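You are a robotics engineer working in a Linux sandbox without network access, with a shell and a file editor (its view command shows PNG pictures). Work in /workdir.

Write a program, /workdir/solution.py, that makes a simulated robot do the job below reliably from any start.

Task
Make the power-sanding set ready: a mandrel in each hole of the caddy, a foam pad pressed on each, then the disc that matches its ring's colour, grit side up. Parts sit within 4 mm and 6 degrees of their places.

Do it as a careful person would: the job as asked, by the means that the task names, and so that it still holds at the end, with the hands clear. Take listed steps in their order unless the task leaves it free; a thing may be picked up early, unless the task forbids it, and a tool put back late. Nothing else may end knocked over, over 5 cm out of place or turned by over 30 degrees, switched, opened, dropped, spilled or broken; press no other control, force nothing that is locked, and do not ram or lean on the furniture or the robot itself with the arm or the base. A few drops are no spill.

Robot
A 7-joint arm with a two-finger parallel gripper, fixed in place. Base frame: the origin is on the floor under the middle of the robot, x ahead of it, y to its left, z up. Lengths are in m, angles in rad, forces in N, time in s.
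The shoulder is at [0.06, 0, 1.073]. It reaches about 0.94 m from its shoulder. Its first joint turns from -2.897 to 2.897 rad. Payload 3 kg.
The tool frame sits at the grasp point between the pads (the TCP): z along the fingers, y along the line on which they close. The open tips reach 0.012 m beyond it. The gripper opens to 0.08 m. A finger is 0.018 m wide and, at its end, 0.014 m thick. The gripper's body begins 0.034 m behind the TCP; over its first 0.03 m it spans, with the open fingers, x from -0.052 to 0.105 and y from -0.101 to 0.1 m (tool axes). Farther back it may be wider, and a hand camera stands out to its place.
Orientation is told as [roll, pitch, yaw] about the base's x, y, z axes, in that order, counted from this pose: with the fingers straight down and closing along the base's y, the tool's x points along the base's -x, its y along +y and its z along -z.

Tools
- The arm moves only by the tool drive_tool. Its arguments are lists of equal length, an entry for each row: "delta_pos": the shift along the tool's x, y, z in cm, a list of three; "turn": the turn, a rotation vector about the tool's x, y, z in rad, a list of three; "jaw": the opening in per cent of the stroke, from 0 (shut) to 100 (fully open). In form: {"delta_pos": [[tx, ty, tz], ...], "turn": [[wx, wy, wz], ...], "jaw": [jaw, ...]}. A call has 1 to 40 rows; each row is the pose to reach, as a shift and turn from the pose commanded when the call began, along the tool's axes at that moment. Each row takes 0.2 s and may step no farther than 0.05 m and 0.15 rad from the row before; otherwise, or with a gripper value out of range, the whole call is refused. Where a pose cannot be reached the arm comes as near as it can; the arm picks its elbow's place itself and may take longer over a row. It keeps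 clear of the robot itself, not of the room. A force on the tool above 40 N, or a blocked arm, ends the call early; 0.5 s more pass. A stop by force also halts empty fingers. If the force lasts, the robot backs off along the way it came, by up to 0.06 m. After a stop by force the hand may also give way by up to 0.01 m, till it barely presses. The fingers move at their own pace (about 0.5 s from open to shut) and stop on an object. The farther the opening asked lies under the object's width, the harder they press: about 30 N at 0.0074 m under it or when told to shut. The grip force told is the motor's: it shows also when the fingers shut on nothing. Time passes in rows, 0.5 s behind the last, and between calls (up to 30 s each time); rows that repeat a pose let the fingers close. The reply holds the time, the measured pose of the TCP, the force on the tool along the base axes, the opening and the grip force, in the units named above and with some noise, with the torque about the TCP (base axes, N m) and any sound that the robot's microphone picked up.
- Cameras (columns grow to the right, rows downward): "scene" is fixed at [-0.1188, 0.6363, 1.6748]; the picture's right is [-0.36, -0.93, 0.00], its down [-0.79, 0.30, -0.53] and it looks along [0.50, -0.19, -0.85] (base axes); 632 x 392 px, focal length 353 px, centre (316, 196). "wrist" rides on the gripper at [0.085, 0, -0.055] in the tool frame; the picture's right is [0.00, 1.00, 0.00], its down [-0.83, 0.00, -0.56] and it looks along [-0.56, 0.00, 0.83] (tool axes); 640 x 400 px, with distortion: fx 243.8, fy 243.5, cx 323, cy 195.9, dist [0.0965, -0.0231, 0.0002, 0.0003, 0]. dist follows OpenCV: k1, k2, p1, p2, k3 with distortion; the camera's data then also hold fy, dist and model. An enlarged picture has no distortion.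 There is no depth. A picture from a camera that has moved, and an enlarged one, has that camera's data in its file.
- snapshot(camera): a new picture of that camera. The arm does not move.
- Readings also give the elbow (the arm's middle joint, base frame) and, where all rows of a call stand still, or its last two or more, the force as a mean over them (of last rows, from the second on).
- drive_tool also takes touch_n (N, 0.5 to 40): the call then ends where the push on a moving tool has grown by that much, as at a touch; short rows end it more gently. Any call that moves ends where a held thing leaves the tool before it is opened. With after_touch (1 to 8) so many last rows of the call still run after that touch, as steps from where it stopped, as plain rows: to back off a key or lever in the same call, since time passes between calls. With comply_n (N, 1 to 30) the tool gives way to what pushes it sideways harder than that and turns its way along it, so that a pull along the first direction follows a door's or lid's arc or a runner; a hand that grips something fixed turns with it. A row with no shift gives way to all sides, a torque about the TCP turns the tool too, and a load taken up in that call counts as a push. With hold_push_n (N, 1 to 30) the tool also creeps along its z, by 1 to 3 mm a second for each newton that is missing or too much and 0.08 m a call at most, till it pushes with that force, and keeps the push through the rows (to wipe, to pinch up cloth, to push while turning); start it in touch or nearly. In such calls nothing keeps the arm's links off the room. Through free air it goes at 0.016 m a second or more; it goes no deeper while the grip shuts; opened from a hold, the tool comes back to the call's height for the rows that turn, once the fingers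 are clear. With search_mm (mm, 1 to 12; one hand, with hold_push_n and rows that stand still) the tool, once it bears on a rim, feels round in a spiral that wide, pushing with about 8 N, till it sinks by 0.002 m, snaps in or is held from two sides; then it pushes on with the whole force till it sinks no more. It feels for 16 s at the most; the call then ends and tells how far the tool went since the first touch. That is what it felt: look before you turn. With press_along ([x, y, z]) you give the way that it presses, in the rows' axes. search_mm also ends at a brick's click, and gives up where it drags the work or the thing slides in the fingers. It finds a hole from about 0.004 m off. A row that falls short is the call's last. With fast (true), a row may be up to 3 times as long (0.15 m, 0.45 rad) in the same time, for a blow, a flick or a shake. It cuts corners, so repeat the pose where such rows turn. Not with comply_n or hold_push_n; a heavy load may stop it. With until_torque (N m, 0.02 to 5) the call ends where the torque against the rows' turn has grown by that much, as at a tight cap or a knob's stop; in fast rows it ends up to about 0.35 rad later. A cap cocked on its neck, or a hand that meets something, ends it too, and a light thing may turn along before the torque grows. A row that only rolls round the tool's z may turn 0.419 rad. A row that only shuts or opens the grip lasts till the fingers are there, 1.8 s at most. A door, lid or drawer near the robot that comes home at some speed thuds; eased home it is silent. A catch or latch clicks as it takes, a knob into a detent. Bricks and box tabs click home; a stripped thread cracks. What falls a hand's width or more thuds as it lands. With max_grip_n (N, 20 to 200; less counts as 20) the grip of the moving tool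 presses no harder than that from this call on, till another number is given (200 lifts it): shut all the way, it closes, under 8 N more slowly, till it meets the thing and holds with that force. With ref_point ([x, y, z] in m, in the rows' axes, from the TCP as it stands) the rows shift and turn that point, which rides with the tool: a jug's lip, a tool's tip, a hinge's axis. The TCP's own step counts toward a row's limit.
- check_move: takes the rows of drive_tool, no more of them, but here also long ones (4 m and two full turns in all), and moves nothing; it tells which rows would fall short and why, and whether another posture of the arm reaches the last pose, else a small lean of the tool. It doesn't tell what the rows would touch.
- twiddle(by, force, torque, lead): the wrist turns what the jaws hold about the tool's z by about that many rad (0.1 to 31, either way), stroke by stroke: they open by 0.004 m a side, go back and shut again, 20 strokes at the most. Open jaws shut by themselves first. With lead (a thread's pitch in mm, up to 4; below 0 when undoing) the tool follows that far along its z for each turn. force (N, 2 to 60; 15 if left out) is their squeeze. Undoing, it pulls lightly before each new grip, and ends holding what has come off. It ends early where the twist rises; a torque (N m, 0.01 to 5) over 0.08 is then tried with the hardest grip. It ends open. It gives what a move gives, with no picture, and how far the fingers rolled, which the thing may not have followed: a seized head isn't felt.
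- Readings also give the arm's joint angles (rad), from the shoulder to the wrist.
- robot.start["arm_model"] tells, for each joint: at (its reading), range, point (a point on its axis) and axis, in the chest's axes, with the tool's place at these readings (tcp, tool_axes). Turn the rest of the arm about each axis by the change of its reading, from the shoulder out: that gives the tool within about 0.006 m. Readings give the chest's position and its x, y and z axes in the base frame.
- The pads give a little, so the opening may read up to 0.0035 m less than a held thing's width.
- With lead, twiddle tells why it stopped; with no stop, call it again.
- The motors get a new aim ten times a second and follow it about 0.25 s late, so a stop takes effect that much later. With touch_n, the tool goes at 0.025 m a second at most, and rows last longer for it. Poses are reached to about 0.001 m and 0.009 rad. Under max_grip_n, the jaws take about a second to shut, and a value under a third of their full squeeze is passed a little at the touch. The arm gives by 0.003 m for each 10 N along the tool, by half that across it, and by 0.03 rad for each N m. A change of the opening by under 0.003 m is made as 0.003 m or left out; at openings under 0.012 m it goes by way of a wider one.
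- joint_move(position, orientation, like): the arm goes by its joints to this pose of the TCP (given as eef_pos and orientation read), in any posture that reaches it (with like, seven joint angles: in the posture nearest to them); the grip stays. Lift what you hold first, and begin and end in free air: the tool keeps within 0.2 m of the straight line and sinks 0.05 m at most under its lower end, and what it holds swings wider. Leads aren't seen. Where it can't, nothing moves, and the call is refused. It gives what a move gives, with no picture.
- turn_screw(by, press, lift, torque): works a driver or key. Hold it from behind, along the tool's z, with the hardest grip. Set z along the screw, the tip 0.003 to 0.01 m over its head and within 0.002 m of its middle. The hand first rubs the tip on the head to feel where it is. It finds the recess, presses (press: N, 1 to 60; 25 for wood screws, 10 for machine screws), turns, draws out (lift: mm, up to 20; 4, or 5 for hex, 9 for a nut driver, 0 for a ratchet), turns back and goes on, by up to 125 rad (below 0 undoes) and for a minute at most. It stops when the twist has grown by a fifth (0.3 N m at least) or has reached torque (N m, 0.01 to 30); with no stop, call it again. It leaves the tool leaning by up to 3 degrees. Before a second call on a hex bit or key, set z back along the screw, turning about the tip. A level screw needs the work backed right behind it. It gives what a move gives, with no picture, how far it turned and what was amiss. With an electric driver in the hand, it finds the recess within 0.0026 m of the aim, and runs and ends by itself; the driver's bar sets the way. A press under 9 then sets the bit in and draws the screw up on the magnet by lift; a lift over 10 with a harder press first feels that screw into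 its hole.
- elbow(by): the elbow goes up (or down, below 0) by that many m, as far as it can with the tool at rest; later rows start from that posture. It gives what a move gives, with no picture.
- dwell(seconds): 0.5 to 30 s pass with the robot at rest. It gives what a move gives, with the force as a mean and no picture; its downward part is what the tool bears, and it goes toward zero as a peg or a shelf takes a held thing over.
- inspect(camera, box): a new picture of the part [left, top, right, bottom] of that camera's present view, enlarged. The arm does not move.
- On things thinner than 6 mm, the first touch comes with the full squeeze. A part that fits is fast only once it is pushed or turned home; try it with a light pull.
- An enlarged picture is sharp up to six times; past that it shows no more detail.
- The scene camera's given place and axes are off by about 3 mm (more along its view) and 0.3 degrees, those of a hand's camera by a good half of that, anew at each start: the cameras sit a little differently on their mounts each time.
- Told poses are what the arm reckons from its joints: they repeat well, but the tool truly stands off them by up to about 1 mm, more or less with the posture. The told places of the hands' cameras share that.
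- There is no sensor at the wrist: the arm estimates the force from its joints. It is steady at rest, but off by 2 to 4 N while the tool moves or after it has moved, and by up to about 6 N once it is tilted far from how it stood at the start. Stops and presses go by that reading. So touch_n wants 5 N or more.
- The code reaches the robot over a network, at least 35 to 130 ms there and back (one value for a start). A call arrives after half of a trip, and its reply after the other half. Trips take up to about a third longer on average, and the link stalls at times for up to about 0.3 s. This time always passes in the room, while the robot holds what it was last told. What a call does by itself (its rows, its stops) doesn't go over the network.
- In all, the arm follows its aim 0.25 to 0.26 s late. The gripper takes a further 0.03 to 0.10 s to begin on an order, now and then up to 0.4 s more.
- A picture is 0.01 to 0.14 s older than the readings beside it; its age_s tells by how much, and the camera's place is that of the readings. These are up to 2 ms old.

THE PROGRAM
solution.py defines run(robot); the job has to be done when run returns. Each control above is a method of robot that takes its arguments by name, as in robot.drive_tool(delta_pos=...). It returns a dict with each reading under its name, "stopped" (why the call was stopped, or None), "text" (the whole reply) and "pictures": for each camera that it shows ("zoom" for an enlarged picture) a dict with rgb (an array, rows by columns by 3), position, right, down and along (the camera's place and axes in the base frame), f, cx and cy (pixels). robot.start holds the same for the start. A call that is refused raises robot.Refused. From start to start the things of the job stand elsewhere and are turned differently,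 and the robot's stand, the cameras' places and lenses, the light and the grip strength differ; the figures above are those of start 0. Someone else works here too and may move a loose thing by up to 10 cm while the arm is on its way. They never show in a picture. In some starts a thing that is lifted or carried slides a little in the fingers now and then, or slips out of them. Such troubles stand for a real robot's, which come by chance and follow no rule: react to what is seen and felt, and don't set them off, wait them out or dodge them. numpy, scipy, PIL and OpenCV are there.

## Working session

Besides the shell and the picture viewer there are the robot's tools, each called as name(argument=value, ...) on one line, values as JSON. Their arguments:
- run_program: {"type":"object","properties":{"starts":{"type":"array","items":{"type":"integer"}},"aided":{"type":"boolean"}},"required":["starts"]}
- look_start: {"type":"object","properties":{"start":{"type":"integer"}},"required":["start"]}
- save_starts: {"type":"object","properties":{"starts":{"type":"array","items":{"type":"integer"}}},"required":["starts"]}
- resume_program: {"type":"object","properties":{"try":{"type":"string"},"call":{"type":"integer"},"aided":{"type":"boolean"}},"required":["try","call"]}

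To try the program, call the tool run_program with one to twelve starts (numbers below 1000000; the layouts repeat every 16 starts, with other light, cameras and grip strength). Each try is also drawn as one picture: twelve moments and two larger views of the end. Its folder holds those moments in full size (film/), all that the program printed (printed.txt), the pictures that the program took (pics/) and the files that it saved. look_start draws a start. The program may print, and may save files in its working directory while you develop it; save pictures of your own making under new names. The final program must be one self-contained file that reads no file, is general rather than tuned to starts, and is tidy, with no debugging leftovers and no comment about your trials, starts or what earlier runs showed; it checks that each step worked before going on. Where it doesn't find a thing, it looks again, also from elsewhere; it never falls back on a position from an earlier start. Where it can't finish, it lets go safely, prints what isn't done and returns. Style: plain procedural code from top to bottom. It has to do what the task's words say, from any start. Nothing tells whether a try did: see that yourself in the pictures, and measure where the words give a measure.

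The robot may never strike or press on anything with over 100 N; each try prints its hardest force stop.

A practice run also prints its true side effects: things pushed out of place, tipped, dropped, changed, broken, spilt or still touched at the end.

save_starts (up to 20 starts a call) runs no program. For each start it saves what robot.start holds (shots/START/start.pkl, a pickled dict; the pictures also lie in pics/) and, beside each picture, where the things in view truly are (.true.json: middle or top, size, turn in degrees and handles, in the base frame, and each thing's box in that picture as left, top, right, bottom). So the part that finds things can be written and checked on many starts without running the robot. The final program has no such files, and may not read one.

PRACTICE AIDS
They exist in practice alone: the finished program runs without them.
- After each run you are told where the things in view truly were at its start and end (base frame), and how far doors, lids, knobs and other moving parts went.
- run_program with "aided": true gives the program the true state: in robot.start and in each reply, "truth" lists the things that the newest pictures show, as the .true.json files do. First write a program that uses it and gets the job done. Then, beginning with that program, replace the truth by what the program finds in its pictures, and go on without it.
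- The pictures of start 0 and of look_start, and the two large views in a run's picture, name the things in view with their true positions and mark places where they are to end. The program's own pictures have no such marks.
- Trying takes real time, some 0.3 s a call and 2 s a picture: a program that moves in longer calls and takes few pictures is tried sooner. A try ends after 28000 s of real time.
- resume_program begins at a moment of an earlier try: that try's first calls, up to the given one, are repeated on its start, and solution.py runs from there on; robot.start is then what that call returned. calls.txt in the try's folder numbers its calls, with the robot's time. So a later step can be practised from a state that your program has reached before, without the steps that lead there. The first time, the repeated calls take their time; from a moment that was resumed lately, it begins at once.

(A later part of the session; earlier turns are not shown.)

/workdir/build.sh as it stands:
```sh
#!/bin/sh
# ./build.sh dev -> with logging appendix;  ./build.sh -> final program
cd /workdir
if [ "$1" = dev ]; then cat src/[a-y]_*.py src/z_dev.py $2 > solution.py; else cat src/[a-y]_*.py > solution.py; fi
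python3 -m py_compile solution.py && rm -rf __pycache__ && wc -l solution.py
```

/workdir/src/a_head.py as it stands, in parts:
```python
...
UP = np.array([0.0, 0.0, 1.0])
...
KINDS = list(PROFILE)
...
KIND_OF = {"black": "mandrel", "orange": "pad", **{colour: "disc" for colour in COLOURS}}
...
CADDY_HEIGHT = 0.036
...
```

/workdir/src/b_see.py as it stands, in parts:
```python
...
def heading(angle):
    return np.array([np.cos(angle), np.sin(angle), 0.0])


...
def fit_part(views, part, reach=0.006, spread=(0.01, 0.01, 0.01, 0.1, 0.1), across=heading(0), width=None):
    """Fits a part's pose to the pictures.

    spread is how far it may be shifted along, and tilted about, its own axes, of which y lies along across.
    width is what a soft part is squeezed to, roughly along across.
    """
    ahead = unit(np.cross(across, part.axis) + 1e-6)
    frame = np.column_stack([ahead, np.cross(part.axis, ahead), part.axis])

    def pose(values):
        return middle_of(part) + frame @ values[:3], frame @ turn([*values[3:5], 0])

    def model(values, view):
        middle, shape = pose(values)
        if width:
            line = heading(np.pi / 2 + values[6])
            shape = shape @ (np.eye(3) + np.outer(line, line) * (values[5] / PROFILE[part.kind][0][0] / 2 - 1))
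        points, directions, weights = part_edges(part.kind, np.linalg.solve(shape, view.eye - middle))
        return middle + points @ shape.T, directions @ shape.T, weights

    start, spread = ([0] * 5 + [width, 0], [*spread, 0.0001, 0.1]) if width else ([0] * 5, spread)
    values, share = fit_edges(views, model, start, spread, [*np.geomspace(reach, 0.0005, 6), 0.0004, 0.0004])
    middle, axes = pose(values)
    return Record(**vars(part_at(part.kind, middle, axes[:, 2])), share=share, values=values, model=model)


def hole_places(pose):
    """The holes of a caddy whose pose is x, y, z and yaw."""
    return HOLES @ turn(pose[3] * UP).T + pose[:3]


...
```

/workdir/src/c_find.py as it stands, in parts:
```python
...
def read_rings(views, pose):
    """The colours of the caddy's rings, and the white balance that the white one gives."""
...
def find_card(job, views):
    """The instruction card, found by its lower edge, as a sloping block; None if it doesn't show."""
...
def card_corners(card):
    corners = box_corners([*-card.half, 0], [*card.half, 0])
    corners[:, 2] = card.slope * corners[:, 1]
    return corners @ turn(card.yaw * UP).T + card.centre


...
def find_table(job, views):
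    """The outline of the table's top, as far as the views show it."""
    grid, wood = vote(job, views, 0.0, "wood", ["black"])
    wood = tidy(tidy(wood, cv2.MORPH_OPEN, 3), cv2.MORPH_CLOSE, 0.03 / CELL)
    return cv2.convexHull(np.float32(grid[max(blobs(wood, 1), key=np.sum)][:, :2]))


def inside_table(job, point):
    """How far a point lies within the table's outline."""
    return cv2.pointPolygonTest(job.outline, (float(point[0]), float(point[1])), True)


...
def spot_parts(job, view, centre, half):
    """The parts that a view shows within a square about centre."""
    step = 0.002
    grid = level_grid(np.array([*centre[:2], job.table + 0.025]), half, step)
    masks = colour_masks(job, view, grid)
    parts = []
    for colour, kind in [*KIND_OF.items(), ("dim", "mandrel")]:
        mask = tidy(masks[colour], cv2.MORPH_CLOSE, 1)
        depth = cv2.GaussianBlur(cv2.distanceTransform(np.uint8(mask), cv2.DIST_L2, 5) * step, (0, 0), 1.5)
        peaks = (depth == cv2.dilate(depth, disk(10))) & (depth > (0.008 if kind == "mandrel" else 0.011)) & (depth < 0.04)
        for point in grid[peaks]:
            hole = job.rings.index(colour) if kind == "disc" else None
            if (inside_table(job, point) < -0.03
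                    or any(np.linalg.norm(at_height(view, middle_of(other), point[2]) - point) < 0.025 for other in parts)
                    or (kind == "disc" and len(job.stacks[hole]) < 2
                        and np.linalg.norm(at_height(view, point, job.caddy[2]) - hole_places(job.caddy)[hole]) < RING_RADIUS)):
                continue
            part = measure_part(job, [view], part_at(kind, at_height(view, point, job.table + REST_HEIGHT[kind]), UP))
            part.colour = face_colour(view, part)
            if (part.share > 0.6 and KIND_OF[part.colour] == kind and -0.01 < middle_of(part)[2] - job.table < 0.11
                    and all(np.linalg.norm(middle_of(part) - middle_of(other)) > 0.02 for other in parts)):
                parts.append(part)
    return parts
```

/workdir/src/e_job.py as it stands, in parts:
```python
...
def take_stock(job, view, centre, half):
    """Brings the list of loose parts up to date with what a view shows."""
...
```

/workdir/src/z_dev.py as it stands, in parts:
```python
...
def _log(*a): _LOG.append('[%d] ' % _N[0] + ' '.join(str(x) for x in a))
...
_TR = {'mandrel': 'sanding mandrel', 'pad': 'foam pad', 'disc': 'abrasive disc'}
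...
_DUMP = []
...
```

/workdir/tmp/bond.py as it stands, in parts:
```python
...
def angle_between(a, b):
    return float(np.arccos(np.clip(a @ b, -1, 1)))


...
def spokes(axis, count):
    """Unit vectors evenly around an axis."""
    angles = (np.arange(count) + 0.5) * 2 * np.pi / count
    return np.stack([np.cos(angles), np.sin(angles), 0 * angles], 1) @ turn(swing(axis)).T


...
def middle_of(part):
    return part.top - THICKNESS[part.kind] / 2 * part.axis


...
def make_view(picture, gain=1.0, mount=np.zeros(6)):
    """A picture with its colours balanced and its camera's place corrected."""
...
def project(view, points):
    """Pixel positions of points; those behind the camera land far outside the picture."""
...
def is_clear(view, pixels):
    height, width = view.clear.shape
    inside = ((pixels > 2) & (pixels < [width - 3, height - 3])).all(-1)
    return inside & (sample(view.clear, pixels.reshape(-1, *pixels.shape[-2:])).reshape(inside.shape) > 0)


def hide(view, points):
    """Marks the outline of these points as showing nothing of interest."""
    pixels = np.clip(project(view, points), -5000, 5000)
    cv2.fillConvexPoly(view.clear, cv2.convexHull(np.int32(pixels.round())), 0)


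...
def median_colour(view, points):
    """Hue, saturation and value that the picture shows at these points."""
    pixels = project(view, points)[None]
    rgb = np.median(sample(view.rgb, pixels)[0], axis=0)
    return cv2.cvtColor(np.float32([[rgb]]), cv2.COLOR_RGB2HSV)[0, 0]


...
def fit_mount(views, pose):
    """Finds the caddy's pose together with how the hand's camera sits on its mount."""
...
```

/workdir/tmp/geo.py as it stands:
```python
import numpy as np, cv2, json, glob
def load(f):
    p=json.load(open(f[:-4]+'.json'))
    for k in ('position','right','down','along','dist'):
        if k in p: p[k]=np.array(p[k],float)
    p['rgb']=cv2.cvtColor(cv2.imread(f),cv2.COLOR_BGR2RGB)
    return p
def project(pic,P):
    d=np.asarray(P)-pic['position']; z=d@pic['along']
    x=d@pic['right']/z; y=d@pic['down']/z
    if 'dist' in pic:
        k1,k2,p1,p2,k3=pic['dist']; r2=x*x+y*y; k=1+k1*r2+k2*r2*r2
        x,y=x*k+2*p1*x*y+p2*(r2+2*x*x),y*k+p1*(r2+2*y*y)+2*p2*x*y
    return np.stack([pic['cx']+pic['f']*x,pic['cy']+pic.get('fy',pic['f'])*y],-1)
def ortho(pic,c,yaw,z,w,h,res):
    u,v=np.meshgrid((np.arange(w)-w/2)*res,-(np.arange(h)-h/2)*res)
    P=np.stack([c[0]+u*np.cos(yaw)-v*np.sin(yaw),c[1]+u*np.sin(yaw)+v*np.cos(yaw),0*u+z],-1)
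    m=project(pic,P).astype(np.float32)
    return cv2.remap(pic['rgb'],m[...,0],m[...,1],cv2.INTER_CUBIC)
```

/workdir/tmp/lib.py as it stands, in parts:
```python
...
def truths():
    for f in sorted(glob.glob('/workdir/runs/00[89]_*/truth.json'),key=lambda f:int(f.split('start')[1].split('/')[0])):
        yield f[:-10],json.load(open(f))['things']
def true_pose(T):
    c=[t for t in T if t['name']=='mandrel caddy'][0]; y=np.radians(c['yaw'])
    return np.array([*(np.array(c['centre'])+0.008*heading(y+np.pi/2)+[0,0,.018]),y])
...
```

View /workdir/tmp/a.png

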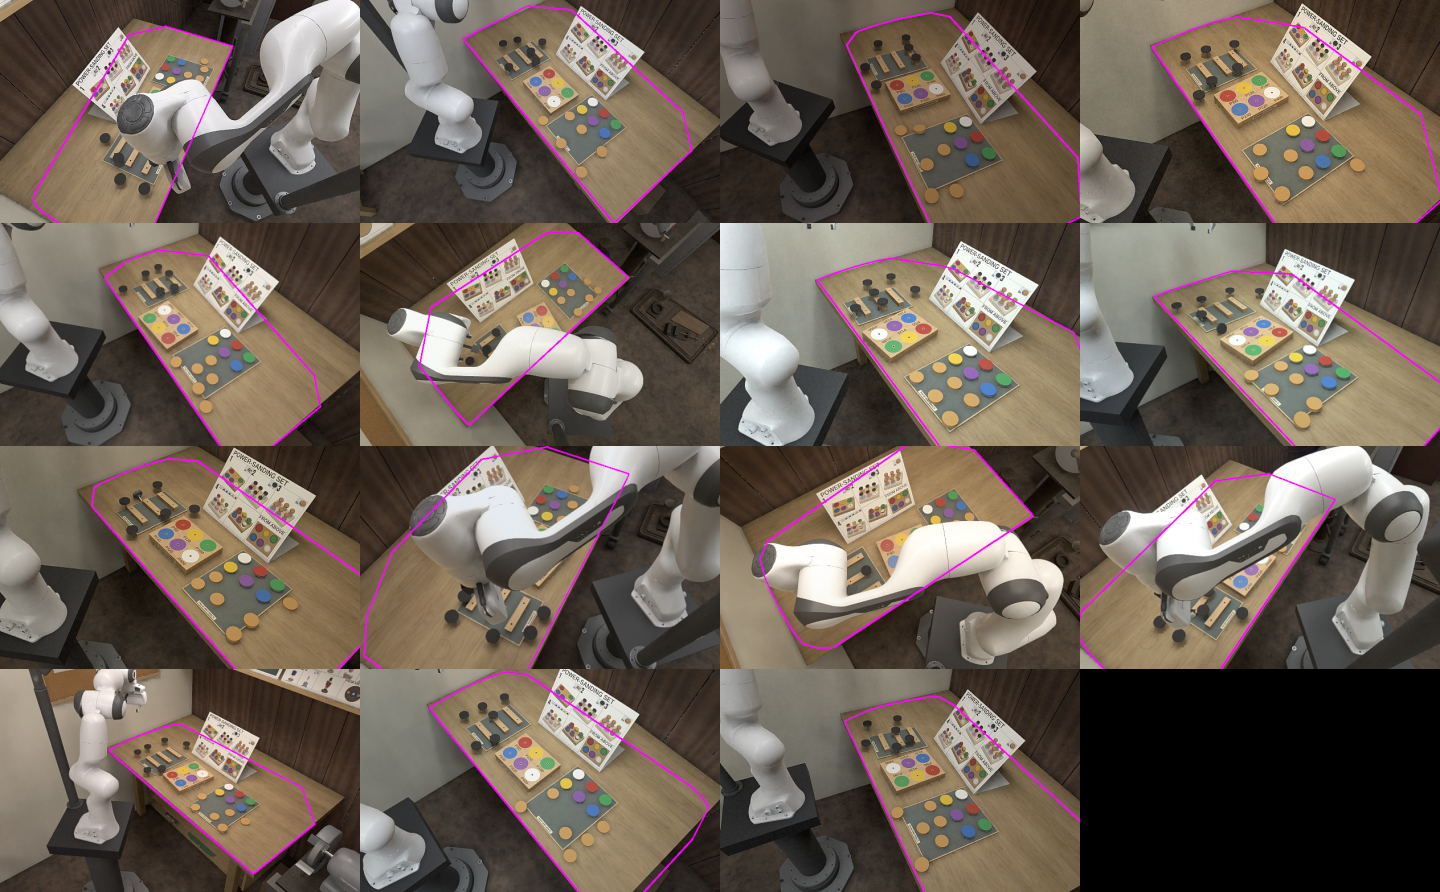

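```bash
cd /workdir/tmp; cat > t8.py <<'E'
from lib import *
ims=[];lab=[]
TR={'mandrel': 'sanding mandrel', 'pad': 'foam pad', 'disc': 'abrasive disc'}
for d,T in truths():
    ws=sorted(glob.glob(d+'pics/*wrist.png'))
    cal=[make_view(load(f)) for f in ws[4:9]]
    pose,m,sh=fit_mount(cal,true_pose(T))
    rings,gain=read_rings(cal,pose)
    job=Record(rings=rings,caddy=pose,table=pose[2]-CADDY_HEIGHT,stacks=[[]]*6)
    vs=[make_view(load(f),gain,m) for f in ws[1:4]]
    for v in vs: v.clear[262:,:235]=0; v.clear[262:,405:]=0
    card=find_card(job,vs)
    for v in vs: hide(v,card_corners(card))
    job.outline=find_table(job,vs)
    job.loose=[]
    for v in vs: take_stock(job,v,v.eye,0.45)
    for p in job.loose:
        e=min(np.linalg.norm((middle_of(p)-t['centre'])[:2]) for t in T if t['name']==TR[p.kind])
        if e>0.022: print(d[-8:],'false',p.kind,middle_of(p)*1e3,'tilt %.0f share %.2f inside %.3f e %.3f'%(np.degrees(angle_between(p.axis,UP)),p.share,inside_table(job,middle_of(p)),e))
    for t in T:
        L=[p for p in job.loose if TR[p.kind]==t['name']]
        if L and min(np.linalg.norm((middle_of(p)-t['centre'])[:2]) for p in L)>0.022:
            print(d[-8:],'missed',t['name'],t['centre'],t['tilt'],[np.round(median_colour(v,np.array(t['centre'])+(0.019*UP if 'man' in t['name'] else 0)+0.016*spokes(UP,24)),2).tolist() for v in vs if is_clear(v,project(v,np.array([[t['centre']]])))[0,0]])
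E
python3 t8.py | cut -c1-220
```

```text
_start0/ false disc [700.02 449.92 758.08] tilt 2 share 0.96 inside 0.333 e 0.079
_start0/ missed sanding mandrel [0.396, 0.824, 0.763] 0 [[270.8399963378906, 0.029999999329447746, 0.1899999976158142]]
_start1/ false mandrel [341.93 655.47 777.73] tilt 1 share 0.88 inside 0.362 e 0.114
_start1/ false pad [717.47   2.65 744.57] tilt 13 share 0.97 inside 0.178 e 0.139
_start1/ false disc [664.53 270.74 758.82] tilt 2 share 0.98 inside 0.330 e 0.077
_start1/ false mandrel [320.56 617.87 770.57] tilt 75 share 0.79 inside 0.333 e 0.070
_start1/ missed foam pad [0.419, 0.13, 0.746] 0 []
_start2/ false pad [806.73   7.06 745.53] tilt 1 share 0.87 inside 0.141 e 0.097
_start2/ false disc [772.56 309.37 757.48] tilt 2 share 0.96 inside 0.326 e 0.081
_start2/ false mandrel [362.01 523.86 770.84] tilt 79 share 0.61 inside 0.194 e 0.104
_start3/ false mandrel [195.07 535.19 782.9 ] tilt 1 share 0.63 inside 0.085 e 0.042
_start3/ false disc [666.31 413.52 757.07] tilt 3 share 0.96 inside 0.332 e 0.079
_start6/ false mandrel [308.   764.59 777.87] tilt 1 share 0.91 inside 0.326 e 0.173
_start6/ false pad [606.5  192.39 749.56] tilt 2 share 0.88 inside 0.184 e 0.085
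_start6/ false disc [591.72 417.55 757.06] tilt 3 share 0.95 inside 0.333 e 0.079
_start8/ false pad [777.98 -32.   747.95] tilt 15 share 0.89 inside 0.147 e 0.072
_start8/ false disc [763.94 242.08 758.37] tilt 2 share 0.98 inside 0.323 e 0.076
_start8/ false mandrel [ 693.21 -194.46  768.12] tilt 72 share 0.61 inside -0.029 e 0.633
_start9/ false pad [885.95 161.1  745.88] tilt 1 share 0.74 inside 0.235 e 0.163
_start9/ false disc [734.31 342.97 756.49] tilt 3 share 0.97 inside 0.327 e 0.077
_start9/ missed sanding mandrel [0.228, 0.682, 0.757] 67 [[22.18000030517578, 0.14000000059604645, 0.25999999046325684], [30.049999237060547, 0.20999999344348907, 0.17000000178813934]]
start10/ missed foam pad [0.389, 0.171, 0.755] 0 []
start11/ missed foam pad [0.361, 0.169, 0.752] 14 []
start11/ missed sanding mandrel [0.276, 0.856, 0.763] 0 [[5.150000095367432, 0.05999999865889549, 0.11999999731779099]]
start12/ false pad [666.27 129.15 748.99] tilt 1 share 0.88 inside 0.180 e 0.087
start12/ false mandrel [661.93  90.4  770.56] tilt 77 share 0.70 inside 0.150 e 0.552
start13/ false mandrel [425.06 798.3  773.44] tilt 67 share 0.78 inside 0.226 e 0.171
start13/ false disc [701.32 377.21 757.5 ] tilt 2 share 0.96 inside 0.331 e 0.078
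start14/ false mandrel [ 483.51 -657.74  770.07] tilt 66 share 0.63 inside -0.013 e 0.880
start14/ false mandrel [ 459.08 -457.98  767.62] tilt 71 share 0.63 inside -0.023 e 0.689
start15/ false mandrel [699.83 132.55 788.53] tilt 2 share 0.83 inside 0.268 e 0.096
start15/ false pad [ 571.91 -438.52  748.72] tilt 1 share 0.85 inside 0.140 e 0.088
start15/ false disc [ 762.34 -277.25  757.  ] tilt 3 share 0.97 inside 0.331 e 0.078
start15/ false mandrel [ 438.87 -765.6   769.53] tilt 71 share 0.75 inside -0.009 e 0.880
start15/ false mandrel [ 406.14 -542.46  765.4 ] tilt 69 share 0.65 inside -0.027 e 0.671
```

```bash
cd /workdir && python3 - <<'E'
p='src/c_find.py'; s=open(p).read()
s=s.replace("""            if (part.share > 0.6 and KIND_OF[part.colour] == kind and -0.01 < middle_of(part)[2] - job.table < 0.11
""","""            if (part.share > 0.6 and KIND_OF[part.colour] == kind
                    and inside_table(job, middle_of(part)) > 0 and -0.01 < middle_of(part)[2] - job.table < 0.11
""")
open(p,'w').write(s)
E
./build.sh dev
```

```text
1383 solution.py
```

run_program(starts=[0,9,8,1], aided=true)

```text
start 0: the program crashed; ended at 823 s after 714 calls; force stops 0; side effects: none; picture: runs/023_start0/film.png
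truly, at the start (base frame, m): mandrel caddy middle [0.469, 0.531, 0.758], turned -45.0 degrees; sanding mandrel middle [0.177, 0.798, 0.763], turned 35.0 degrees; foam pad middle [0.464, 0.302, 0.751], turned -124.0 degrees; abrasive disc middle [0.755, 0.391, 0.76], turned -45.0 degrees; sanding mandrel middle [0.307, 0.62, 0.772], turned -126.0 degrees; foam pad middle [0.594, 0.229, 0.755], turned -45.0 degrees; abrasive disc middle [0.643, 0.395, 0.76], turned -45.0 degrees; sanding mandrel middle [0.1, 0.711, 0.763], turned -108.0 degrees; foam pad middle [0.652, 0.171, 0.755], turned -45.0 degrees; abrasive disc middle [0.813, 0.333, 0.76], turned -45.0 degrees; sanding mandrel middle [0.258, 0.49, 0.763], turned -148.0 degrees; foam pad middle [0.534, 0.266, 0.755], turned 130.0 degrees; abrasive disc middle [0.759, 0.279, 0.76], turned -45.0 degrees; sanding mandrel middle [0.269, 0.784, 0.772], turned -50.0 degrees; foam pad middle [0.648, 0.283, 0.755], turned -45.0 degrees; abrasive disc middle [0.701, 0.337, 0.76], turned -45.0 degrees
truly, at the end (base frame, m): mandrel caddy middle [0.469, 0.531, 0.758], turned -45.0 degrees; sanding mandrel middle [0.564, 0.513, 0.776], turned -39.0 degrees; foam pad middle [0.508, 0.568, 0.805], turned -112.0 degrees; abrasive disc middle [0.45, 0.625, 0.814], turned -45.0 degrees; sanding mandrel middle [0.451, 0.626, 0.776], turned -134.0 degrees; foam pad middle [0.442, 0.504, 0.805], turned -22.0 degrees; abrasive disc middle [0.508, 0.568, 0.813], turned -44.0 degrees; sanding mandrel middle [0.443, 0.504, 0.776], turned -144.0 degrees; foam pad middle [0.45, 0.625, 0.805], turned -9.0 degrees; abrasive disc middle [0.563, 0.513, 0.814], turned -45.0 degrees; sanding mandrel middle [0.386, 0.56, 0.776],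 turned -86.0 degrees; foam pad middle [0.385, 0.56, 0.805], turned 162.0 degrees; abrasive disc middle [0.383, 0.561, 0.814], turned 45.0 degrees; sanding mandrel middle [0.507, 0.569, 0.776], turned -94.0 degrees; foam pad middle [0.563, 0.513, 0.805], turned -44.0 degrees; abrasive disc middle [0.442, 0.504, 0.814], turned -18.0 degrees
Traceback (most recent call last):
  File "solution.py", line 1382, in run
    _pk.dump(_DUMP, open('dump.pkl', 'wb'))
    ~~~~~~~~^^^^^^^^^^^^^^^^^^^^^^^^^^^^^^^
AttributeError: Can't get local object 'fit_part.<locals>.model'

start 9: the program crashed; ended at 776 s after 682 calls; force stops 0; side effects: none; picture: runs/023_start9/film.png
truly, at the start (base frame, m): mandrel caddy middle [0.49, 0.395, 0.758], turned -44.0 degrees; sanding mandrel middle [0.181, 0.598, 0.772], turned -33.0 degrees; foam pad middle [0.562, 0.195, 0.755], turned 172.0 degrees; abrasive disc middle [0.79, 0.285, 0.76], turned -45.0 degrees; sanding mandrel middle [0.261, 0.42, 0.763], turned 9.0 degrees; foam pad middle [0.634, 0.138, 0.755], turned 20.0 degrees; abrasive disc middle [0.679, 0.289, 0.76], turned -45.0 degrees; foam pad middle [0.693, 0.014, 0.755], turned 177.0 degrees; abrasive disc middle [0.848, 0.227, 0.76], turned -45.0 degrees; sanding mandrel middle [0.385, 0.54, 0.772], turned 41.0 degrees; foam pad middle [0.625, 0.235, 0.755], turned -45.0 degrees; abrasive disc middle [0.795, 0.173, 0.76], turned -45.0 degrees; sanding mandrel middle [0.304, 0.762, 0.763], turned -88.0 degrees; foam pad middle [0.75, 0.072, 0.755], turned -37.0 degrees; abrasive disc middle [0.737, 0.231, 0.76], turned -45.0 degrees; sanding mandrel middle [0.508, 0.597, 0.763], turned -143.0 degrees
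truly, at the end (base frame, m): mandrel caddy middle [0.49, 0.395, 0.758], turned -44.0 degrees; sanding mandrel middle [0.463, 0.368, 0.776], turned -71.0 degrees; foam pad middle [0.527, 0.435, 0.805], turned -162.0 degrees; abrasive disc middle [0.47, 0.49, 0.814], turned -22.0 degrees; sanding mandrel middle [0.406, 0.423, 0.776], turned -6.0 degrees; foam pad middle [0.522, 0.313, 0.805], turned 47.0 degrees; abrasive disc middle [0.527, 0.435, 0.814], turned -54.0 degrees; sanding mandrel middle [0.522, 0.312, 0.776], turned -154.0 degrees; foam pad middle [0.406, 0.424, 0.805], turned -120.0 degrees; abrasive disc middle [0.585, 0.38, 0.813], turned -38.0 degrees; sanding mandrel middle [0.47, 0.489, 0.776], turned 34.0 degrees; foam pad middle [0.463, 0.368, 0.805], turned -52.0 degrees; abrasive disc middle [0.406, 0.424, 0.814], turned -15.0 degrees; sanding mandrel middle [0.585, 0.379, 0.776], turned -133.0 degrees; foam pad middle [0.47, 0.49, 0.805], turned 8.0 degrees; abrasive disc middle [0.463, 0.367, 0.814], turned -30.0 degrees
Traceback (most recent call last):
  File "solution.py", line 1382, in run
    _pk.dump(_DUMP, open('dump.pkl', 'wb'))
    ~~~~~~~~^^^^^^^^^^^^^^^^^^^^^^^^^^^^^^^
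AttributeError: Can't get local object 'fit_part.<locals>.model'

start 8: the program crashed; ended at 796 s after 682 calls; force stops 0; side effects: none; picture: runs/023_start8/film.png
truly, at the start (base frame, m): mandrel caddy middle [0.546, 0.291, 0.758], turned -126.0 degrees; sanding mandrel middle [0.272, 0.401, 0.772], turned 2.0 degrees; foam pad middle [0.553, 0.075, 0.755], turned 133.0 degrees; abrasive disc middle [0.82, 0.185, 0.76], turned -45.0 degrees; sanding mandrel middle [0.124, 0.474, 0.763], turned -140.0 degrees; foam pad middle [0.63, 0.018, 0.755], turned -92.0 degrees; abrasive disc middle [0.709, 0.189, 0.76], turned -45.0 degrees; sanding mandrel middle [0.225, 0.551, 0.763], turned 73.0 degrees; foam pad middle [0.732, -0.088, 0.753], turned -48.0 degrees; abrasive disc middle [0.878, 0.126, 0.76], turned -45.0 degrees; sanding mandrel middle [0.367, 0.348, 0.757], turned -150.0 degrees; foam pad middle [0.655, 0.136, 0.755], turned -45.0 degrees; abrasive disc middle [0.824, 0.073, 0.76], turned -45.0 degrees; foam pad middle [0.713, 0.077, 0.755], turned -45.0 degrees; abrasive disc middle [0.766, 0.131, 0.76], turned -45.0 degrees; sanding mandrel middle [0.506, 0.677, 0.763], turned -79.0 degrees
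truly, at the end (base frame, m): mandrel caddy middle [0.546, 0.291, 0.758], turned -126.0 degrees; sanding mandrel middle [0.637, 0.323, 0.776], turned -42.0 degrees; foam pad middle [0.468, 0.249, 0.805], turned 164.0 degrees; abrasive disc middle [0.636, 0.322, 0.814], turned -31.0 degrees; sanding mandrel middle [0.468, 0.249, 0.776], turned 168.0 degrees; foam pad middle [0.542, 0.195, 0.805], turned -77.0 degrees; abrasive disc middle [0.589, 0.26, 0.814], turned -38.0 degrees; sanding mandrel middle [0.516, 0.313, 0.776], turned 29.0 degrees; foam pad middle [0.636, 0.323, 0.805], turned -29.0 degrees; abrasive disc middle [0.542, 0.193, 0.813], turned -31.0 degrees; sanding mandrel middle [0.562, 0.378, 0.776], turned -168.0 degrees; foam pad middle [0.562, 0.378, 0.805], turned 20.0 degrees; abrasive disc middle [0.562, 0.378, 0.814], turned -23.0 degrees; sanding mandrel middle [0.542, 0.194, 0.776], turned 91.0 degrees; foam pad middle [0.589, 0.259, 0.805], turned -30.0 degrees; abrasive disc middle [0.515, 0.313, 0.814], turned -22.0 degrees
Traceback (most recent call last):
  File "solution.py", line 1382, in run
    _pk.dump(_DUMP, open('dump.pkl', 'wb'))
    ~~~~~~~~^^^^^^^^^^^^^^^^^^^^^^^^^^^^^^^
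AttributeError: Can't get local object 'fit_part.<locals>.model'

start 1: the program crashed; ended at 755 s after 659 calls; force stops 0; side effects: none; picture: runs/023_start1/film.png
truly, at the start (base frame, m): mandrel caddy middle [0.43, 0.32, 0.758], turned -45.0 degrees; sanding mandrel middle [0.285, 0.557, 0.772], turned -155.0 degrees; foam pad middle [0.549, 0.171, 0.755], turned 5.0 degrees; abrasive disc middle [0.72, 0.214, 0.76], turned -45.0 degrees; sanding mandrel middle [0.182, 0.418, 0.772], turned -165.0 degrees; foam pad middle [0.52, 0.019, 0.755], turned -169.0 degrees; abrasive disc middle [0.608, 0.218, 0.76], turned -45.0 degrees; sanding mandrel middle [0.103, 0.603, 0.763], turned -69.0 degrees; foam pad middle [0.624, -0.1, 0.746], turned -41.0 degrees; abrasive disc middle [0.778, 0.156, 0.76], turned -45.0 degrees; sanding mandrel middle [0.326, 0.484, 0.772], turned -59.0 degrees; foam pad middle [0.419, 0.13, 0.746], turned -59.0 degrees; abrasive disc middle [0.724, 0.102, 0.76], turned -45.0 degrees; sanding mandrel middle [0.184, 0.647, 0.763], turned -152.0 degrees; foam pad middle [0.612, 0.106, 0.755], turned -45.0 degrees; abrasive disc middle [0.666, 0.16, 0.76], turned -45.0 degrees
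truly, at the end (base frame, m): mandrel caddy middle [0.43, 0.32, 0.758], turned -45.0 degrees; foam pad middle [0.46, 0.236, 0.805], turned 14.0 degrees; abrasive disc middle [0.411, 0.415, 0.814], turned -14.0 degrees; sanding mandrel middle [0.411, 0.415, 0.776], turned 172.0 degrees; foam pad middle [0.402, 0.293, 0.805], turned -124.0 degrees; abrasive disc middle [0.466, 0.357, 0.814], turned -30.0 degrees; sanding mandrel middle [0.403, 0.293, 0.776], turned -113.0 degrees; foam pad middle [0.524, 0.302, 0.805], turned 5.0 degrees; abrasive disc middle [0.524, 0.302, 0.813], turned -23.0 degrees; sanding mandrel middle [0.525, 0.302, 0.776], turned -88.0 degrees; foam pad middle [0.346, 0.351, 0.805], turned -65.0 degrees; abrasive disc middle [0.347, 0.35, 0.813], turned -30.0 degrees; sanding mandrel middle [0.347, 0.35, 0.776], turned 147.0 degrees; foam pad middle [0.412, 0.416, 0.805], turned -7.0 degrees; abrasive disc middle [0.402, 0.293, 0.814], turned -15.0 degrees; sanding mandrel middle [0.46, 0.236, 0.776], turned 122.0 degrees
Traceback (most recent call last):
  File "solution.py", line 1382, in run
    _pk.dump(_DUMP, open('dump.pkl', 'wb'))
    ~~~~~~~~^^^^^^^^^^^^^^^^^^^^^^^^^^^^^^^
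AttributeError: Can't get local object 'fit_part.<locals>.model'
```

```bash
cd /workdir && python3 - <<'E'
p='src/b_see.py'; s=open(p).read()
s=s.replace("share=share, values=values, model=model)","share=share)")
open(p,'w').write(s)
p='src/z_dev.py'; s=open(p).read()
s=s.replace("""        _pk.dump(_DUMP, open('dump.pkl', 'wb'))
        open('log.txt', 'w').write('\\n'.join(_LOG) + '\\n')""","""        if _T: _log('RESULT', _judge())
        open('log.txt', 'w').write('\\n'.join(_LOG) + '\\n')
        _pk.dump(_DUMP, open('dump.pkl', 'wb'))
def _judge():
    out = []; job = _J[0]
    lists = [e['truth'] for e in _DUMP[::-1][:14]]
    c = [t for T in lists for t in T if t['name'] == 'mandrel caddy'][0]; y = np.radians(c['yaw'])
    worst = 0; tilt = 0
    for place in hole_places(np.array([*(np.array(c['centre']) + 0.008 * heading(y + np.pi / 2)), y])):
        row = ''
        for kind, z in zip(KINDS, (0.776, 0.805, 0.8135)):
            near = [t for T in lists for t in T if t['name'] == _TR[kind] and np.linalg.norm(np.array(t['centre'])[:2] - place[:2]) < 0.02]
            if not near: row += '?'; continue
            e = np.linalg.norm(np.array(near[0]['centre']) - [*place[:2], z]); worst = max(worst, e); tilt = max(tilt, near[0]['tilt'])
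            row += str(min(9, int(round(e * 1e3))))
        out.append(row)
    return '%s worst %.1f mm %d deg' % (' '.join(out), worst * 1e3, tilt)""")
open(p,'w').write(s)
E
./build.sh dev; cat > tmp/sum.sh <<'E'
#!/bin/sh
# sum.sh RUN : one line of results and the notable events of each try
for d in $(ls -d /workdir/runs/$1* | sort -t t -k3 -n); do
 echo "== $(basename $d) $(grep -h 'RESULT\|end:\|] stacks' $d/log.txt | cut -d' ' -f2- | tr '\n' ' ') multi $(grep -c MULTI $d/log.txt) search $(grep -c search_mm $d/log.txt) replans $(grep -c 'grasp_holds' $d/log.txt)"
 grep -h "FAILED\|False\|JOINT\|heard\|survey\|set_aside\|None$\|NOW\|Error\|check_move\|STOP" $d/log.txt | grep -v "changed by as much\|it sank and bears" | cut -c1-${2:-150} | head -${3:-12}
done
E
chmod +x tmp/sum.sh
```

```text
1398 solution.py
```

run_program(starts=[3,4,5,6,7,10,11,12], aided=true)

```text
start 3: the program ran to its end; ended at 782 s after 700 calls; force stops 0; side effects: none; picture: runs/024_start3/film.png
truly, at the start (base frame, m): mandrel caddy middle [0.417, 0.497, 0.758], turned 46.0 degrees; sanding mandrel middle [0.06, 0.686, 0.763], turned 163.0 degrees; foam pad middle [0.501, 0.252, 0.755], turned -45.0 degrees; abrasive disc middle [0.72, 0.355, 0.76], turned -45.0 degrees; sanding mandrel middle [0.237, 0.538, 0.772], turned 13.0 degrees; foam pad middle [0.522, 0.16, 0.755], turned 17.0 degrees; abrasive disc middle [0.608, 0.359, 0.76], turned -45.0 degrees; foam pad middle [0.844, 0.257, 0.746], turned 39.0 degrees; abrasive disc middle [0.778, 0.297, 0.76], turned -45.0 degrees; sanding mandrel middle [0.206, 0.454, 0.763], turned -61.0 degrees; foam pad middle [0.602, 0.101, 0.755], turned -98.0 degrees; abrasive disc middle [0.724, 0.244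, 0.76], turned -45.0 degrees; foam pad middle [0.612, 0.248, 0.755], turned -45.0 degrees; abrasive disc middle [0.666, 0.301, 0.76], turned -45.0 degrees; sanding mandrel middle [0.324, 0.644, 0.772], turned 171.0 degrees; foam pad middle [0.67, 0.19, 0.755], turned -45.0 degrees
truly, at the end (base frame, m): mandrel caddy middle [0.417, 0.498, 0.758], turned 46.0 degrees; sanding mandrel middle [0.39, 0.414, 0.776], turned 124.0 degrees; foam pad middle [0.446, 0.472, 0.805], turned -15.0 degrees; abrasive disc middle [0.323, 0.477, 0.814], turned -45.0 degrees; sanding mandrel middle [0.378, 0.535, 0.776], turned -25.0 degrees; foam pad middle [0.378, 0.536, 0.805], turned 54.0 degrees; abrasive disc middle [0.378, 0.536, 0.814], turned -46.0 degrees; sanding mandrel middle [0.323, 0.477, 0.776], turned -60.0 degrees; foam pad middle [0.433, 0.592, 0.805], turned 79.0 degrees; abrasive disc middle [0.433, 0.592, 0.814], turned -8.0 degrees; sanding mandrel middle [0.445, 0.472, 0.776], turned -62.0 degrees; foam pad middle [0.39, 0.414, 0.805], turned -86.0 degrees; abrasive disc middle [0.39, 0.414, 0.814], turned -16.0 degrees; sanding mandrel middle [0.5, 0.529, 0.776], turned 55.0 degrees; foam pad middle [0.323, 0.477, 0.805], turned -15.0 degrees; abrasive disc middle [0.445, 0.472, 0.814], turned -23.0 degrees

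start 4: the program ran to its end; ended at 795 s after 716 calls; force stops 1, the hardest at 40 N; side effects: none; picture: runs/024_start4/film.png
truly, at the start (base frame, m): mandrel caddy middle [0.479, 0.303, 0.758], turned 140.0 degrees; sanding mandrel middle [0.315, 0.728, 0.763], turned -10.0 degrees; foam pad middle [0.569, 0.103, 0.754], turned 38.0 degrees; abrasive disc middle [0.826, 0.249, 0.76], turned -45.0 degrees; sanding mandrel middle [0.387, 0.509, 0.772], turned 156.0 degrees; foam pad middle [0.665, 0.088, 0.755], turned -45.0 degrees; abrasive disc middle [0.714, 0.253, 0.76], turned -45.0 degrees; sanding mandrel middle [0.257, 0.649, 0.763], turned -58.0 degrees; foam pad middle [0.724, -0.066, 0.746], turned 150.0 degrees; abrasive disc middle [0.884, 0.191, 0.76], turned -45.0 degrees; sanding mandrel middle [0.175, 0.488, 0.763], turned -70.0 degrees; foam pad middle [0.684, -0.001, 0.755], turned -51.0 degrees; abrasive disc middle [0.83, 0.137, 0.76], turned -45.0 degrees; sanding mandrel middle [0.398, 0.669, 0.772], turned -44.0 degrees; foam pad middle [0.718, 0.141, 0.755], turned -45.0 degrees; abrasive disc middle [0.772, 0.195, 0.76], turned -45.0 degrees
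truly, at the end (base frame, m): mandrel caddy middle [0.479, 0.303, 0.758], turned 140.0 degrees; sanding mandrel middle [0.384, 0.313, 0.776], turned -40.0 degrees; foam pad middle [0.506, 0.211, 0.805], turned 31.0 degrees; abrasive disc middle [0.505, 0.21, 0.814], turned -60.0 degrees; sanding mandrel middle [0.565, 0.281, 0.776], turned 126.0 degrees; foam pad middle [0.445, 0.262, 0.805], turned -41.0 degrees; abrasive disc middle [0.445, 0.263, 0.814], turned -45.0 degrees; sanding mandrel middle [0.445, 0.262, 0.776], turned -79.0 degrees; foam pad middle [0.442, 0.383, 0.805], turned -158.0 degrees; abrasive disc middle [0.385, 0.312, 0.814], turned -46.0 degrees; sanding mandrel middle [0.443, 0.383, 0.776], turned -116.0 degrees; foam pad middle [0.504, 0.332, 0.805], turned -14.0 degrees; abrasive disc middle [0.566, 0.281, 0.814], turned -30.0 degrees; sanding mandrel middle [0.506, 0.21, 0.776], turned -83.0 degrees; foam pad middle [0.565, 0.281, 0.805], turned -16.0 degrees; abrasive disc middle [0.505, 0.332, 0.814], turned 0.0 degrees

start 5: the program ran to its end; ended at 804 s after 689 calls; force stops 0; side effects: none; picture: runs/024_start5/film.png
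truly, at the start (base frame, m): mandrel caddy middle [0.394, 0.28, 0.758], turned -149.0 degrees; sanding mandrel middle [0.091, 0.592, 0.763], turned 165.0 degrees; foam pad middle [0.498, 0.053, 0.755], turned 71.0 degrees; abrasive disc middle [0.739, 0.2, 0.76], turned -47.0 degrees; sanding mandrel middle [0.091, 0.474, 0.772], turned 119.0 degrees; foam pad middle [0.594, -0.019, 0.755], turned 36.0 degrees; abrasive disc middle [0.627, 0.208, 0.76], turned -47.0 degrees; sanding mandrel middle [0.169, 0.667, 0.763], turned -49.0 degrees; foam pad middle [0.651, -0.075, 0.751], turned -109.0 degrees; abrasive disc middle [0.794, 0.139, 0.76], turned -47.0 degrees; sanding mandrel middle [0.274, 0.478, 0.772], turned -49.0 degrees; foam pad middle [0.571, 0.156, 0.755], turned -47.0 degrees; abrasive disc middle [0.739, 0.088, 0.76], turned -47.0 degrees; sanding mandrel middle [0.239, 0.577, 0.772], turned -105.0 degrees; foam pad middle [0.627, 0.096, 0.755], turned -47.0 degrees; abrasive disc middle [0.683, 0.148, 0.76], turned -47.0 degrees
truly, at the end (base frame, m): mandrel caddy middle [0.394, 0.28, 0.758], turned -149.0 degrees; sanding mandrel middle [0.307, 0.271, 0.776], turned 129.0 degrees; foam pad middle [0.307, 0.272, 0.805], turned 115.0 degrees; abrasive disc middle [0.492, 0.277, 0.814], turned -25.0 degrees; foam pad middle [0.356, 0.193, 0.805], turned 69.0 degrees; abrasive disc middle [0.424, 0.235, 0.814], turned -55.0 degrees; sanding mandrel middle [0.355, 0.192, 0.776], turned -102.0 degrees; abrasive disc middle [0.356, 0.193, 0.814], turned -25.0 degrees; sanding mandrel middle [0.443, 0.354, 0.776], turned -72.0 degrees; abrasive disc middle [0.445, 0.355, 0.814], turned -39.0 degrees; foam pad middle [0.492, 0.277, 0.805],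 turned 21.0 degrees; abrasive disc middle [0.376, 0.312, 0.814], turned -39.0 degrees; sanding mandrel middle [0.491, 0.276, 0.776], turned -79.0 degrees; foam pad middle [0.444, 0.355, 0.805], turned -173.0 degrees; abrasive disc middle [0.306, 0.27, 0.814], turned -24.0 degrees

start 6: the program ran to its end; ended at 753 s after 680 calls; force stops 0; side effects: none; picture: runs/024_start6/film.png
truly, at the start (base frame, m): mandrel caddy middle [0.304, 0.454, 0.758], turned -127.0 degrees; sanding mandrel middle [0.058, 0.768, 0.763], turned 154.0 degrees; foam pad middle [0.411, 0.245, 0.755], turned -3.0 degrees; abrasive disc middle [0.649, 0.359, 0.76], turned -44.0 degrees; sanding mandrel middle [0.08, 0.539, 0.772], turned 144.0 degrees; foam pad middle [0.486, 0.181, 0.755], turned -16.0 degrees; abrasive disc middle [0.537, 0.361, 0.76], turned -44.0 degrees; sanding mandrel middle [0.122, 0.678, 0.772], turned -47.0 degrees; foam pad middle [0.541, 0.11, 0.755], turned -158.0 degrees; abrasive disc middle [0.708, 0.302, 0.76], turned -44.0 degrees; sanding mandrel middle [0.183, 0.612, 0.772], turned -47.0 degrees; foam pad middle [0.484, 0.306, 0.755], turned -44.0 degrees; abrasive disc middle [0.655, 0.248, 0.76], turned -44.0 degrees; sanding mandrel middle [0.16, 0.854, 0.763], turned 115.0 degrees; foam pad middle [0.544, 0.25, 0.755], turned -44.0 degrees; abrasive disc middle [0.596, 0.304, 0.76], turned -44.0 degrees
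truly, at the end (base frame, m): mandrel caddy middle [0.304, 0.454, 0.758], turned -127.0 degrees; sanding mandrel middle [0.299, 0.358, 0.776], turned 117.0 degrees; foam pad middle [0.321, 0.541, 0.805], turned 28.0 degrees; abrasive disc middle [0.395, 0.487, 0.814], turned -36.0 degrees; sanding mandrel middle [0.347, 0.422, 0.776], turned 114.0 degrees; foam pad middle [0.347, 0.423, 0.805], turned -23.0 degrees; abrasive disc middle [0.347, 0.423, 0.814], turned -37.0 degrees; sanding mandrel middle [0.226, 0.413, 0.776], turned -71.0 degrees; foam pad middle [0.299, 0.359, 0.805], turned -112.0 degrees; abrasive disc middle [0.3, 0.358, 0.814], turned -7.0 degrees; sanding mandrel middle [0.273, 0.477, 0.776], turned -47.0 degrees; foam pad middle [0.273, 0.477, 0.805], turned -13.0 degrees; abrasive disc middle [0.32, 0.541, 0.814], turned -13.0 degrees; sanding mandrel middle [0.395, 0.486, 0.776], turned 98.0 degrees; foam pad middle [0.394, 0.487, 0.805], turned -39.0 degrees; abrasive disc middle [0.273, 0.477, 0.814], turned 23.0 degrees

start 7: the program ran to its end; ended at 787 s after 674 calls; force stops 0; side effects: none; picture: runs/024_start7/film.png
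truly, at the start (base frame, m): mandrel caddy middle [0.389, 0.352, 0.758], turned -46.0 degrees; sanding mandrel middle [0.112, 0.521, 0.772], turned -52.0 degrees; foam pad middle [0.433, 0.12, 0.755], turned 49.0 degrees; abrasive disc middle [0.684, 0.249, 0.76], turned -45.0 degrees; sanding mandrel middle [0.16, 0.394, 0.772], turned 11.0 degrees; foam pad middle [0.536, 0.077, 0.755], turned 76.0 degrees; abrasive disc middle [0.573, 0.253, 0.76], turned -45.0 degrees; sanding mandrel middle [0.021, 0.567, 0.763], turned -30.0 degrees; foam pad middle [0.633, -0.021, 0.746], turned 52.0 degrees; abrasive disc middle [0.742, 0.191, 0.76], turned -45.0 degrees; sanding mandrel middle [0.293, 0.513, 0.772], turned -33.0 degrees; foam pad middle [0.519, 0.2, 0.755], turned -45.0 degrees; abrasive disc middle [0.689, 0.137, 0.76], turned -45.0 degrees; sanding mandrel middle [0.149, 0.691, 0.763], turned -27.0 degrees; foam pad middle [0.69, 0.037, 0.746], turned 130.0 degrees; abrasive disc middle [0.631, 0.195, 0.76], turned -45.0 degrees
truly, at the end (base frame, m): mandrel caddy middle [0.389, 0.352, 0.758], turned -46.0 degrees; sanding mandrel middle [0.306, 0.383, 0.776], turned -82.0 degrees; foam pad middle [0.426, 0.391, 0.805], turned 78.0 degrees; abrasive disc middle [0.372, 0.446, 0.814], turned -15.0 degrees; sanding mandrel middle [0.427, 0.39, 0.776], turned -5.0 degrees; foam pad middle [0.418, 0.269, 0.805], turned 102.0 degrees; abrasive disc middle [0.427, 0.391, 0.814], turned -45.0 degrees; sanding mandrel middle [0.362, 0.326, 0.776], turned -75.0 degrees; foam pad middle [0.372, 0.447, 0.805], turned 111.0 degrees; abrasive disc middle [0.48, 0.333, 0.814], turned 8.0 degrees; sanding mandrel middle [0.484, 0.333, 0.776], turned -63.0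 degrees; foam pad middle [0.483, 0.333, 0.805], turned -29.0 degrees; abrasive disc middle [0.306, 0.383, 0.814], turned 8.0 degrees; sanding mandrel middle [0.417, 0.268, 0.776], turned -73.0 degrees; foam pad middle [0.361, 0.325, 0.805], turned 168.0 degrees; abrasive disc middle [0.362, 0.325, 0.814], turned -38.0 degrees

start 10: the program ran to its end; ended at 751 s after 658 calls; force stops 0; side effects: none; picture: runs/024_start10/film.png
truly, at the start (base frame, m): mandrel caddy middle [0.341, 0.383, 0.758], turned -57.0 degrees; sanding mandrel middle [0.054, 0.642, 0.763], turned 161.0 degrees; foam pad middle [0.389, 0.171, 0.755], turned -132.0 degrees; abrasive disc middle [0.649, 0.284, 0.76], turned -45.0 degrees; sanding mandrel middle [0.082, 0.448, 0.763], turned 134.0 degrees; foam pad middle [0.472, 0.111, 0.755], turned 9.0 degrees; abrasive disc middle [0.537, 0.288, 0.76], turned -45.0 degrees; sanding mandrel middle [0.229, 0.713, 0.772], turned 85.0 degrees; foam pad middle [0.495, 0.228, 0.755], turned -139.0 degrees; abrasive disc middle [0.707, 0.226, 0.76], turned -45.0 degrees; sanding mandrel middle [0.026, 0.515, 0.763], turned -2.0 degrees; foam pad middle [0.568, -0.022, 0.746], turned -90.0 degrees; abrasive disc middle [0.653, 0.173, 0.76], turned -45.0 degrees; sanding mandrel middle [0.167, 0.77, 0.763], turned -106.0 degrees; foam pad middle [0.573, 0.147, 0.755], turned 33.0 degrees; abrasive disc middle [0.595, 0.231, 0.76], turned -45.0 degrees
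truly, at the end (base frame, m): mandrel caddy middle [0.341, 0.383, 0.758], turned -57.0 degrees; sanding mandrel middle [0.31, 0.362, 0.776], turned 123.0 degrees; foam pad middle [0.265, 0.429, 0.805], turned -117.0 degrees; abrasive disc middle [0.342, 0.479, 0.814], turned -14.0 degrees; sanding mandrel middle [0.431, 0.346, 0.776], turned 89.0 degrees; foam pad middle [0.31, 0.361, 0.805], turned 84.0 degrees; abrasive disc middle [0.387, 0.412, 0.814], turned -45.0 degrees; sanding mandrel middle [0.266, 0.429, 0.776], turned 47.0 degrees; foam pad middle [0.431, 0.347, 0.805], turned -123.0 degrees; abrasive disc middle [0.43, 0.346, 0.813], turned -22.0 degrees; sanding mandrel middle [0.343, 0.479, 0.776], turned -32.0 degrees; foam pad middle [0.343, 0.479, 0.805], turned -29.0 degrees; abrasive disc middle [0.266, 0.429, 0.814], turned 31.0 degrees; sanding mandrel middle [0.353, 0.295, 0.776], turned -137.0 degrees; foam pad middle [0.387, 0.412, 0.805], turned 85.0 degrees; abrasive disc middle [0.31, 0.361, 0.814], turned -53.0 degrees

start 11: the program ran to its end; ended at 798 s after 706 calls; force stops 0; side effects: none; picture: runs/024_start11/film.png
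truly, at the start (base frame, m): mandrel caddy middle [0.354, 0.405, 0.758], turned -54.0 degrees; sanding mandrel middle [0.034, 0.626, 0.763], turned 42.0 degrees; foam pad middle [0.437, 0.184, 0.755], turned -47.0 degrees; abrasive disc middle [0.659, 0.281, 0.76], turned -47.0 degrees; sanding mandrel middle [0.109, 0.487, 0.772], turned 26.0 degrees; foam pad middle [0.488, 0.037, 0.752], turned -49.0 degrees; abrasive disc middle [0.548, 0.289, 0.76], turned -47.0 degrees; sanding mandrel middle [0.085, 0.72, 0.763], turned 148.0 degrees; foam pad middle [0.488, 0.246, 0.755], turned 14.0 degrees; abrasive disc middle [0.715, 0.222, 0.76], turned -47.0 degrees; sanding mandrel middle [0.203, 0.568, 0.772], turned -45.0 degrees; foam pad middle [0.361, 0.169, 0.752], turned -143.0 degrees; abrasive disc middle [0.66, 0.169, 0.76], turned -47.0 degrees; sanding mandrel middle [0.199, 0.692, 0.772], turned -45.0 degrees; foam pad middle [0.549, 0.177, 0.755], turned -47.0 degrees; abrasive disc middle [0.604, 0.229, 0.76], turned -47.0 degrees
truly, at the end (base frame, m): mandrel caddy middle [0.355, 0.406, 0.758], turned -54.0 degrees; sanding mandrel middle [0.445, 0.372, 0.776], turned -6.0 degrees; foam pad middle [0.278, 0.448, 0.805], turned -17.0 degrees; abrasive disc middle [0.351, 0.503, 0.814], turned 13.0 degrees; foam pad middle [0.351, 0.503, 0.805], turned -2.0 degrees; abrasive disc middle [0.398, 0.438, 0.814], turned -24.0 degrees; sanding mandrel middle [0.277, 0.448, 0.776], turned 148.0 degrees; abrasive disc middle [0.445, 0.373, 0.814], turned -1.0 degrees; sanding mandrel middle [0.352, 0.502, 0.776], turned -59.0 degrees; abrasive disc middle [0.277, 0.448, 0.814], turned 28.0 degrees; abrasive disc middle [0.324, 0.384, 0.814], turned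 -19.0 degrees; foam pad middle [0.371, 0.32, 0.805], turned 0.0 degrees; abrasive disc middle [0.369, 0.319, 0.814], turned -31.0 degrees; sanding set leaflet middle [0.545, 0.628, 0.873], turned -44.0 degrees

start 12: the program ran to its end; ended at 751 s after 678 calls; force stops 1, the hardest at 40 N; side effects: none; picture: runs/024_start12/film.png
truly, at the start (base frame, m): mandrel caddy middle [0.39, 0.399, 0.758], turned -47.0 degrees; sanding mandrel middle [0.201, 0.603, 0.772], turned -172.0 degrees; foam pad middle [0.466, 0.199, 0.755], turned 165.0 degrees; abrasive disc middle [0.708, 0.298, 0.76], turned -44.0 degrees; sanding mandrel middle [0.159, 0.451, 0.763], turned 178.0 degrees; foam pad middle [0.558, 0.121, 0.755], turned -108.0 degrees; abrasive disc middle [0.596, 0.3, 0.76], turned -44.0 degrees; sanding mandrel middle [0.122, 0.704, 0.763], turned 36.0 degrees; foam pad middle [0.615, 0.04, 0.755], turned 129.0 degrees; abrasive disc middle [0.767, 0.242, 0.76], turned -44.0 degrees; sanding mandrel middle [0.284, 0.576, 0.772], turned -44.0 degrees; foam pad middle [0.525, 0.269, 0.755], turned -57.0 degrees; abrasive disc middle [0.715, 0.187, 0.76], turned -44.0 degrees; sanding mandrel middle [0.195, 0.776, 0.763], turned -124.0 degrees; foam pad middle [0.603, 0.189, 0.755], turned -44.0 degrees; abrasive disc middle [0.655, 0.244, 0.76], turned -44.0 degrees
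truly, at the end (base frame, m): mandrel caddy middle [0.39, 0.4, 0.758], turned -47.0 degrees; sanding mandrel middle [0.308, 0.433, 0.776], turned 172.0 degrees; foam pad middle [0.484, 0.378, 0.805], turned 175.0 degrees; abrasive disc middle [0.376, 0.495, 0.813], turned -13.0 degrees; sanding mandrel middle [0.484, 0.377, 0.776], turned 140.0 degrees; foam pad middle [0.429, 0.437, 0.805], turned -64.0 degrees; abrasive disc middle [0.429, 0.436, 0.813], turned -22.0 degrees; sanding mandrel middle [0.363, 0.374, 0.776], turned 65.0 degrees; foam pad middle [0.308, 0.433, 0.805], turned -171.0 degrees; abrasive disc middle [0.483, 0.378, 0.814], turned -13.0 degrees; foam pad middle [0.362, 0.376, 0.805], turned -43.0 degrees; abrasive disc middle [0.308, 0.433, 0.814], turned -6.0 degrees; sanding mandrel middle [0.416, 0.315, 0.776], turned 177.0 degrees; foam pad middle [0.416, 0.315, 0.805], turned -44.0 degrees; abrasive disc middle [0.362, 0.375, 0.814], turned -44.0 degrees; sanding mandrel middle [0.376, 0.495, 0.776], turned -56.0 degrees
```

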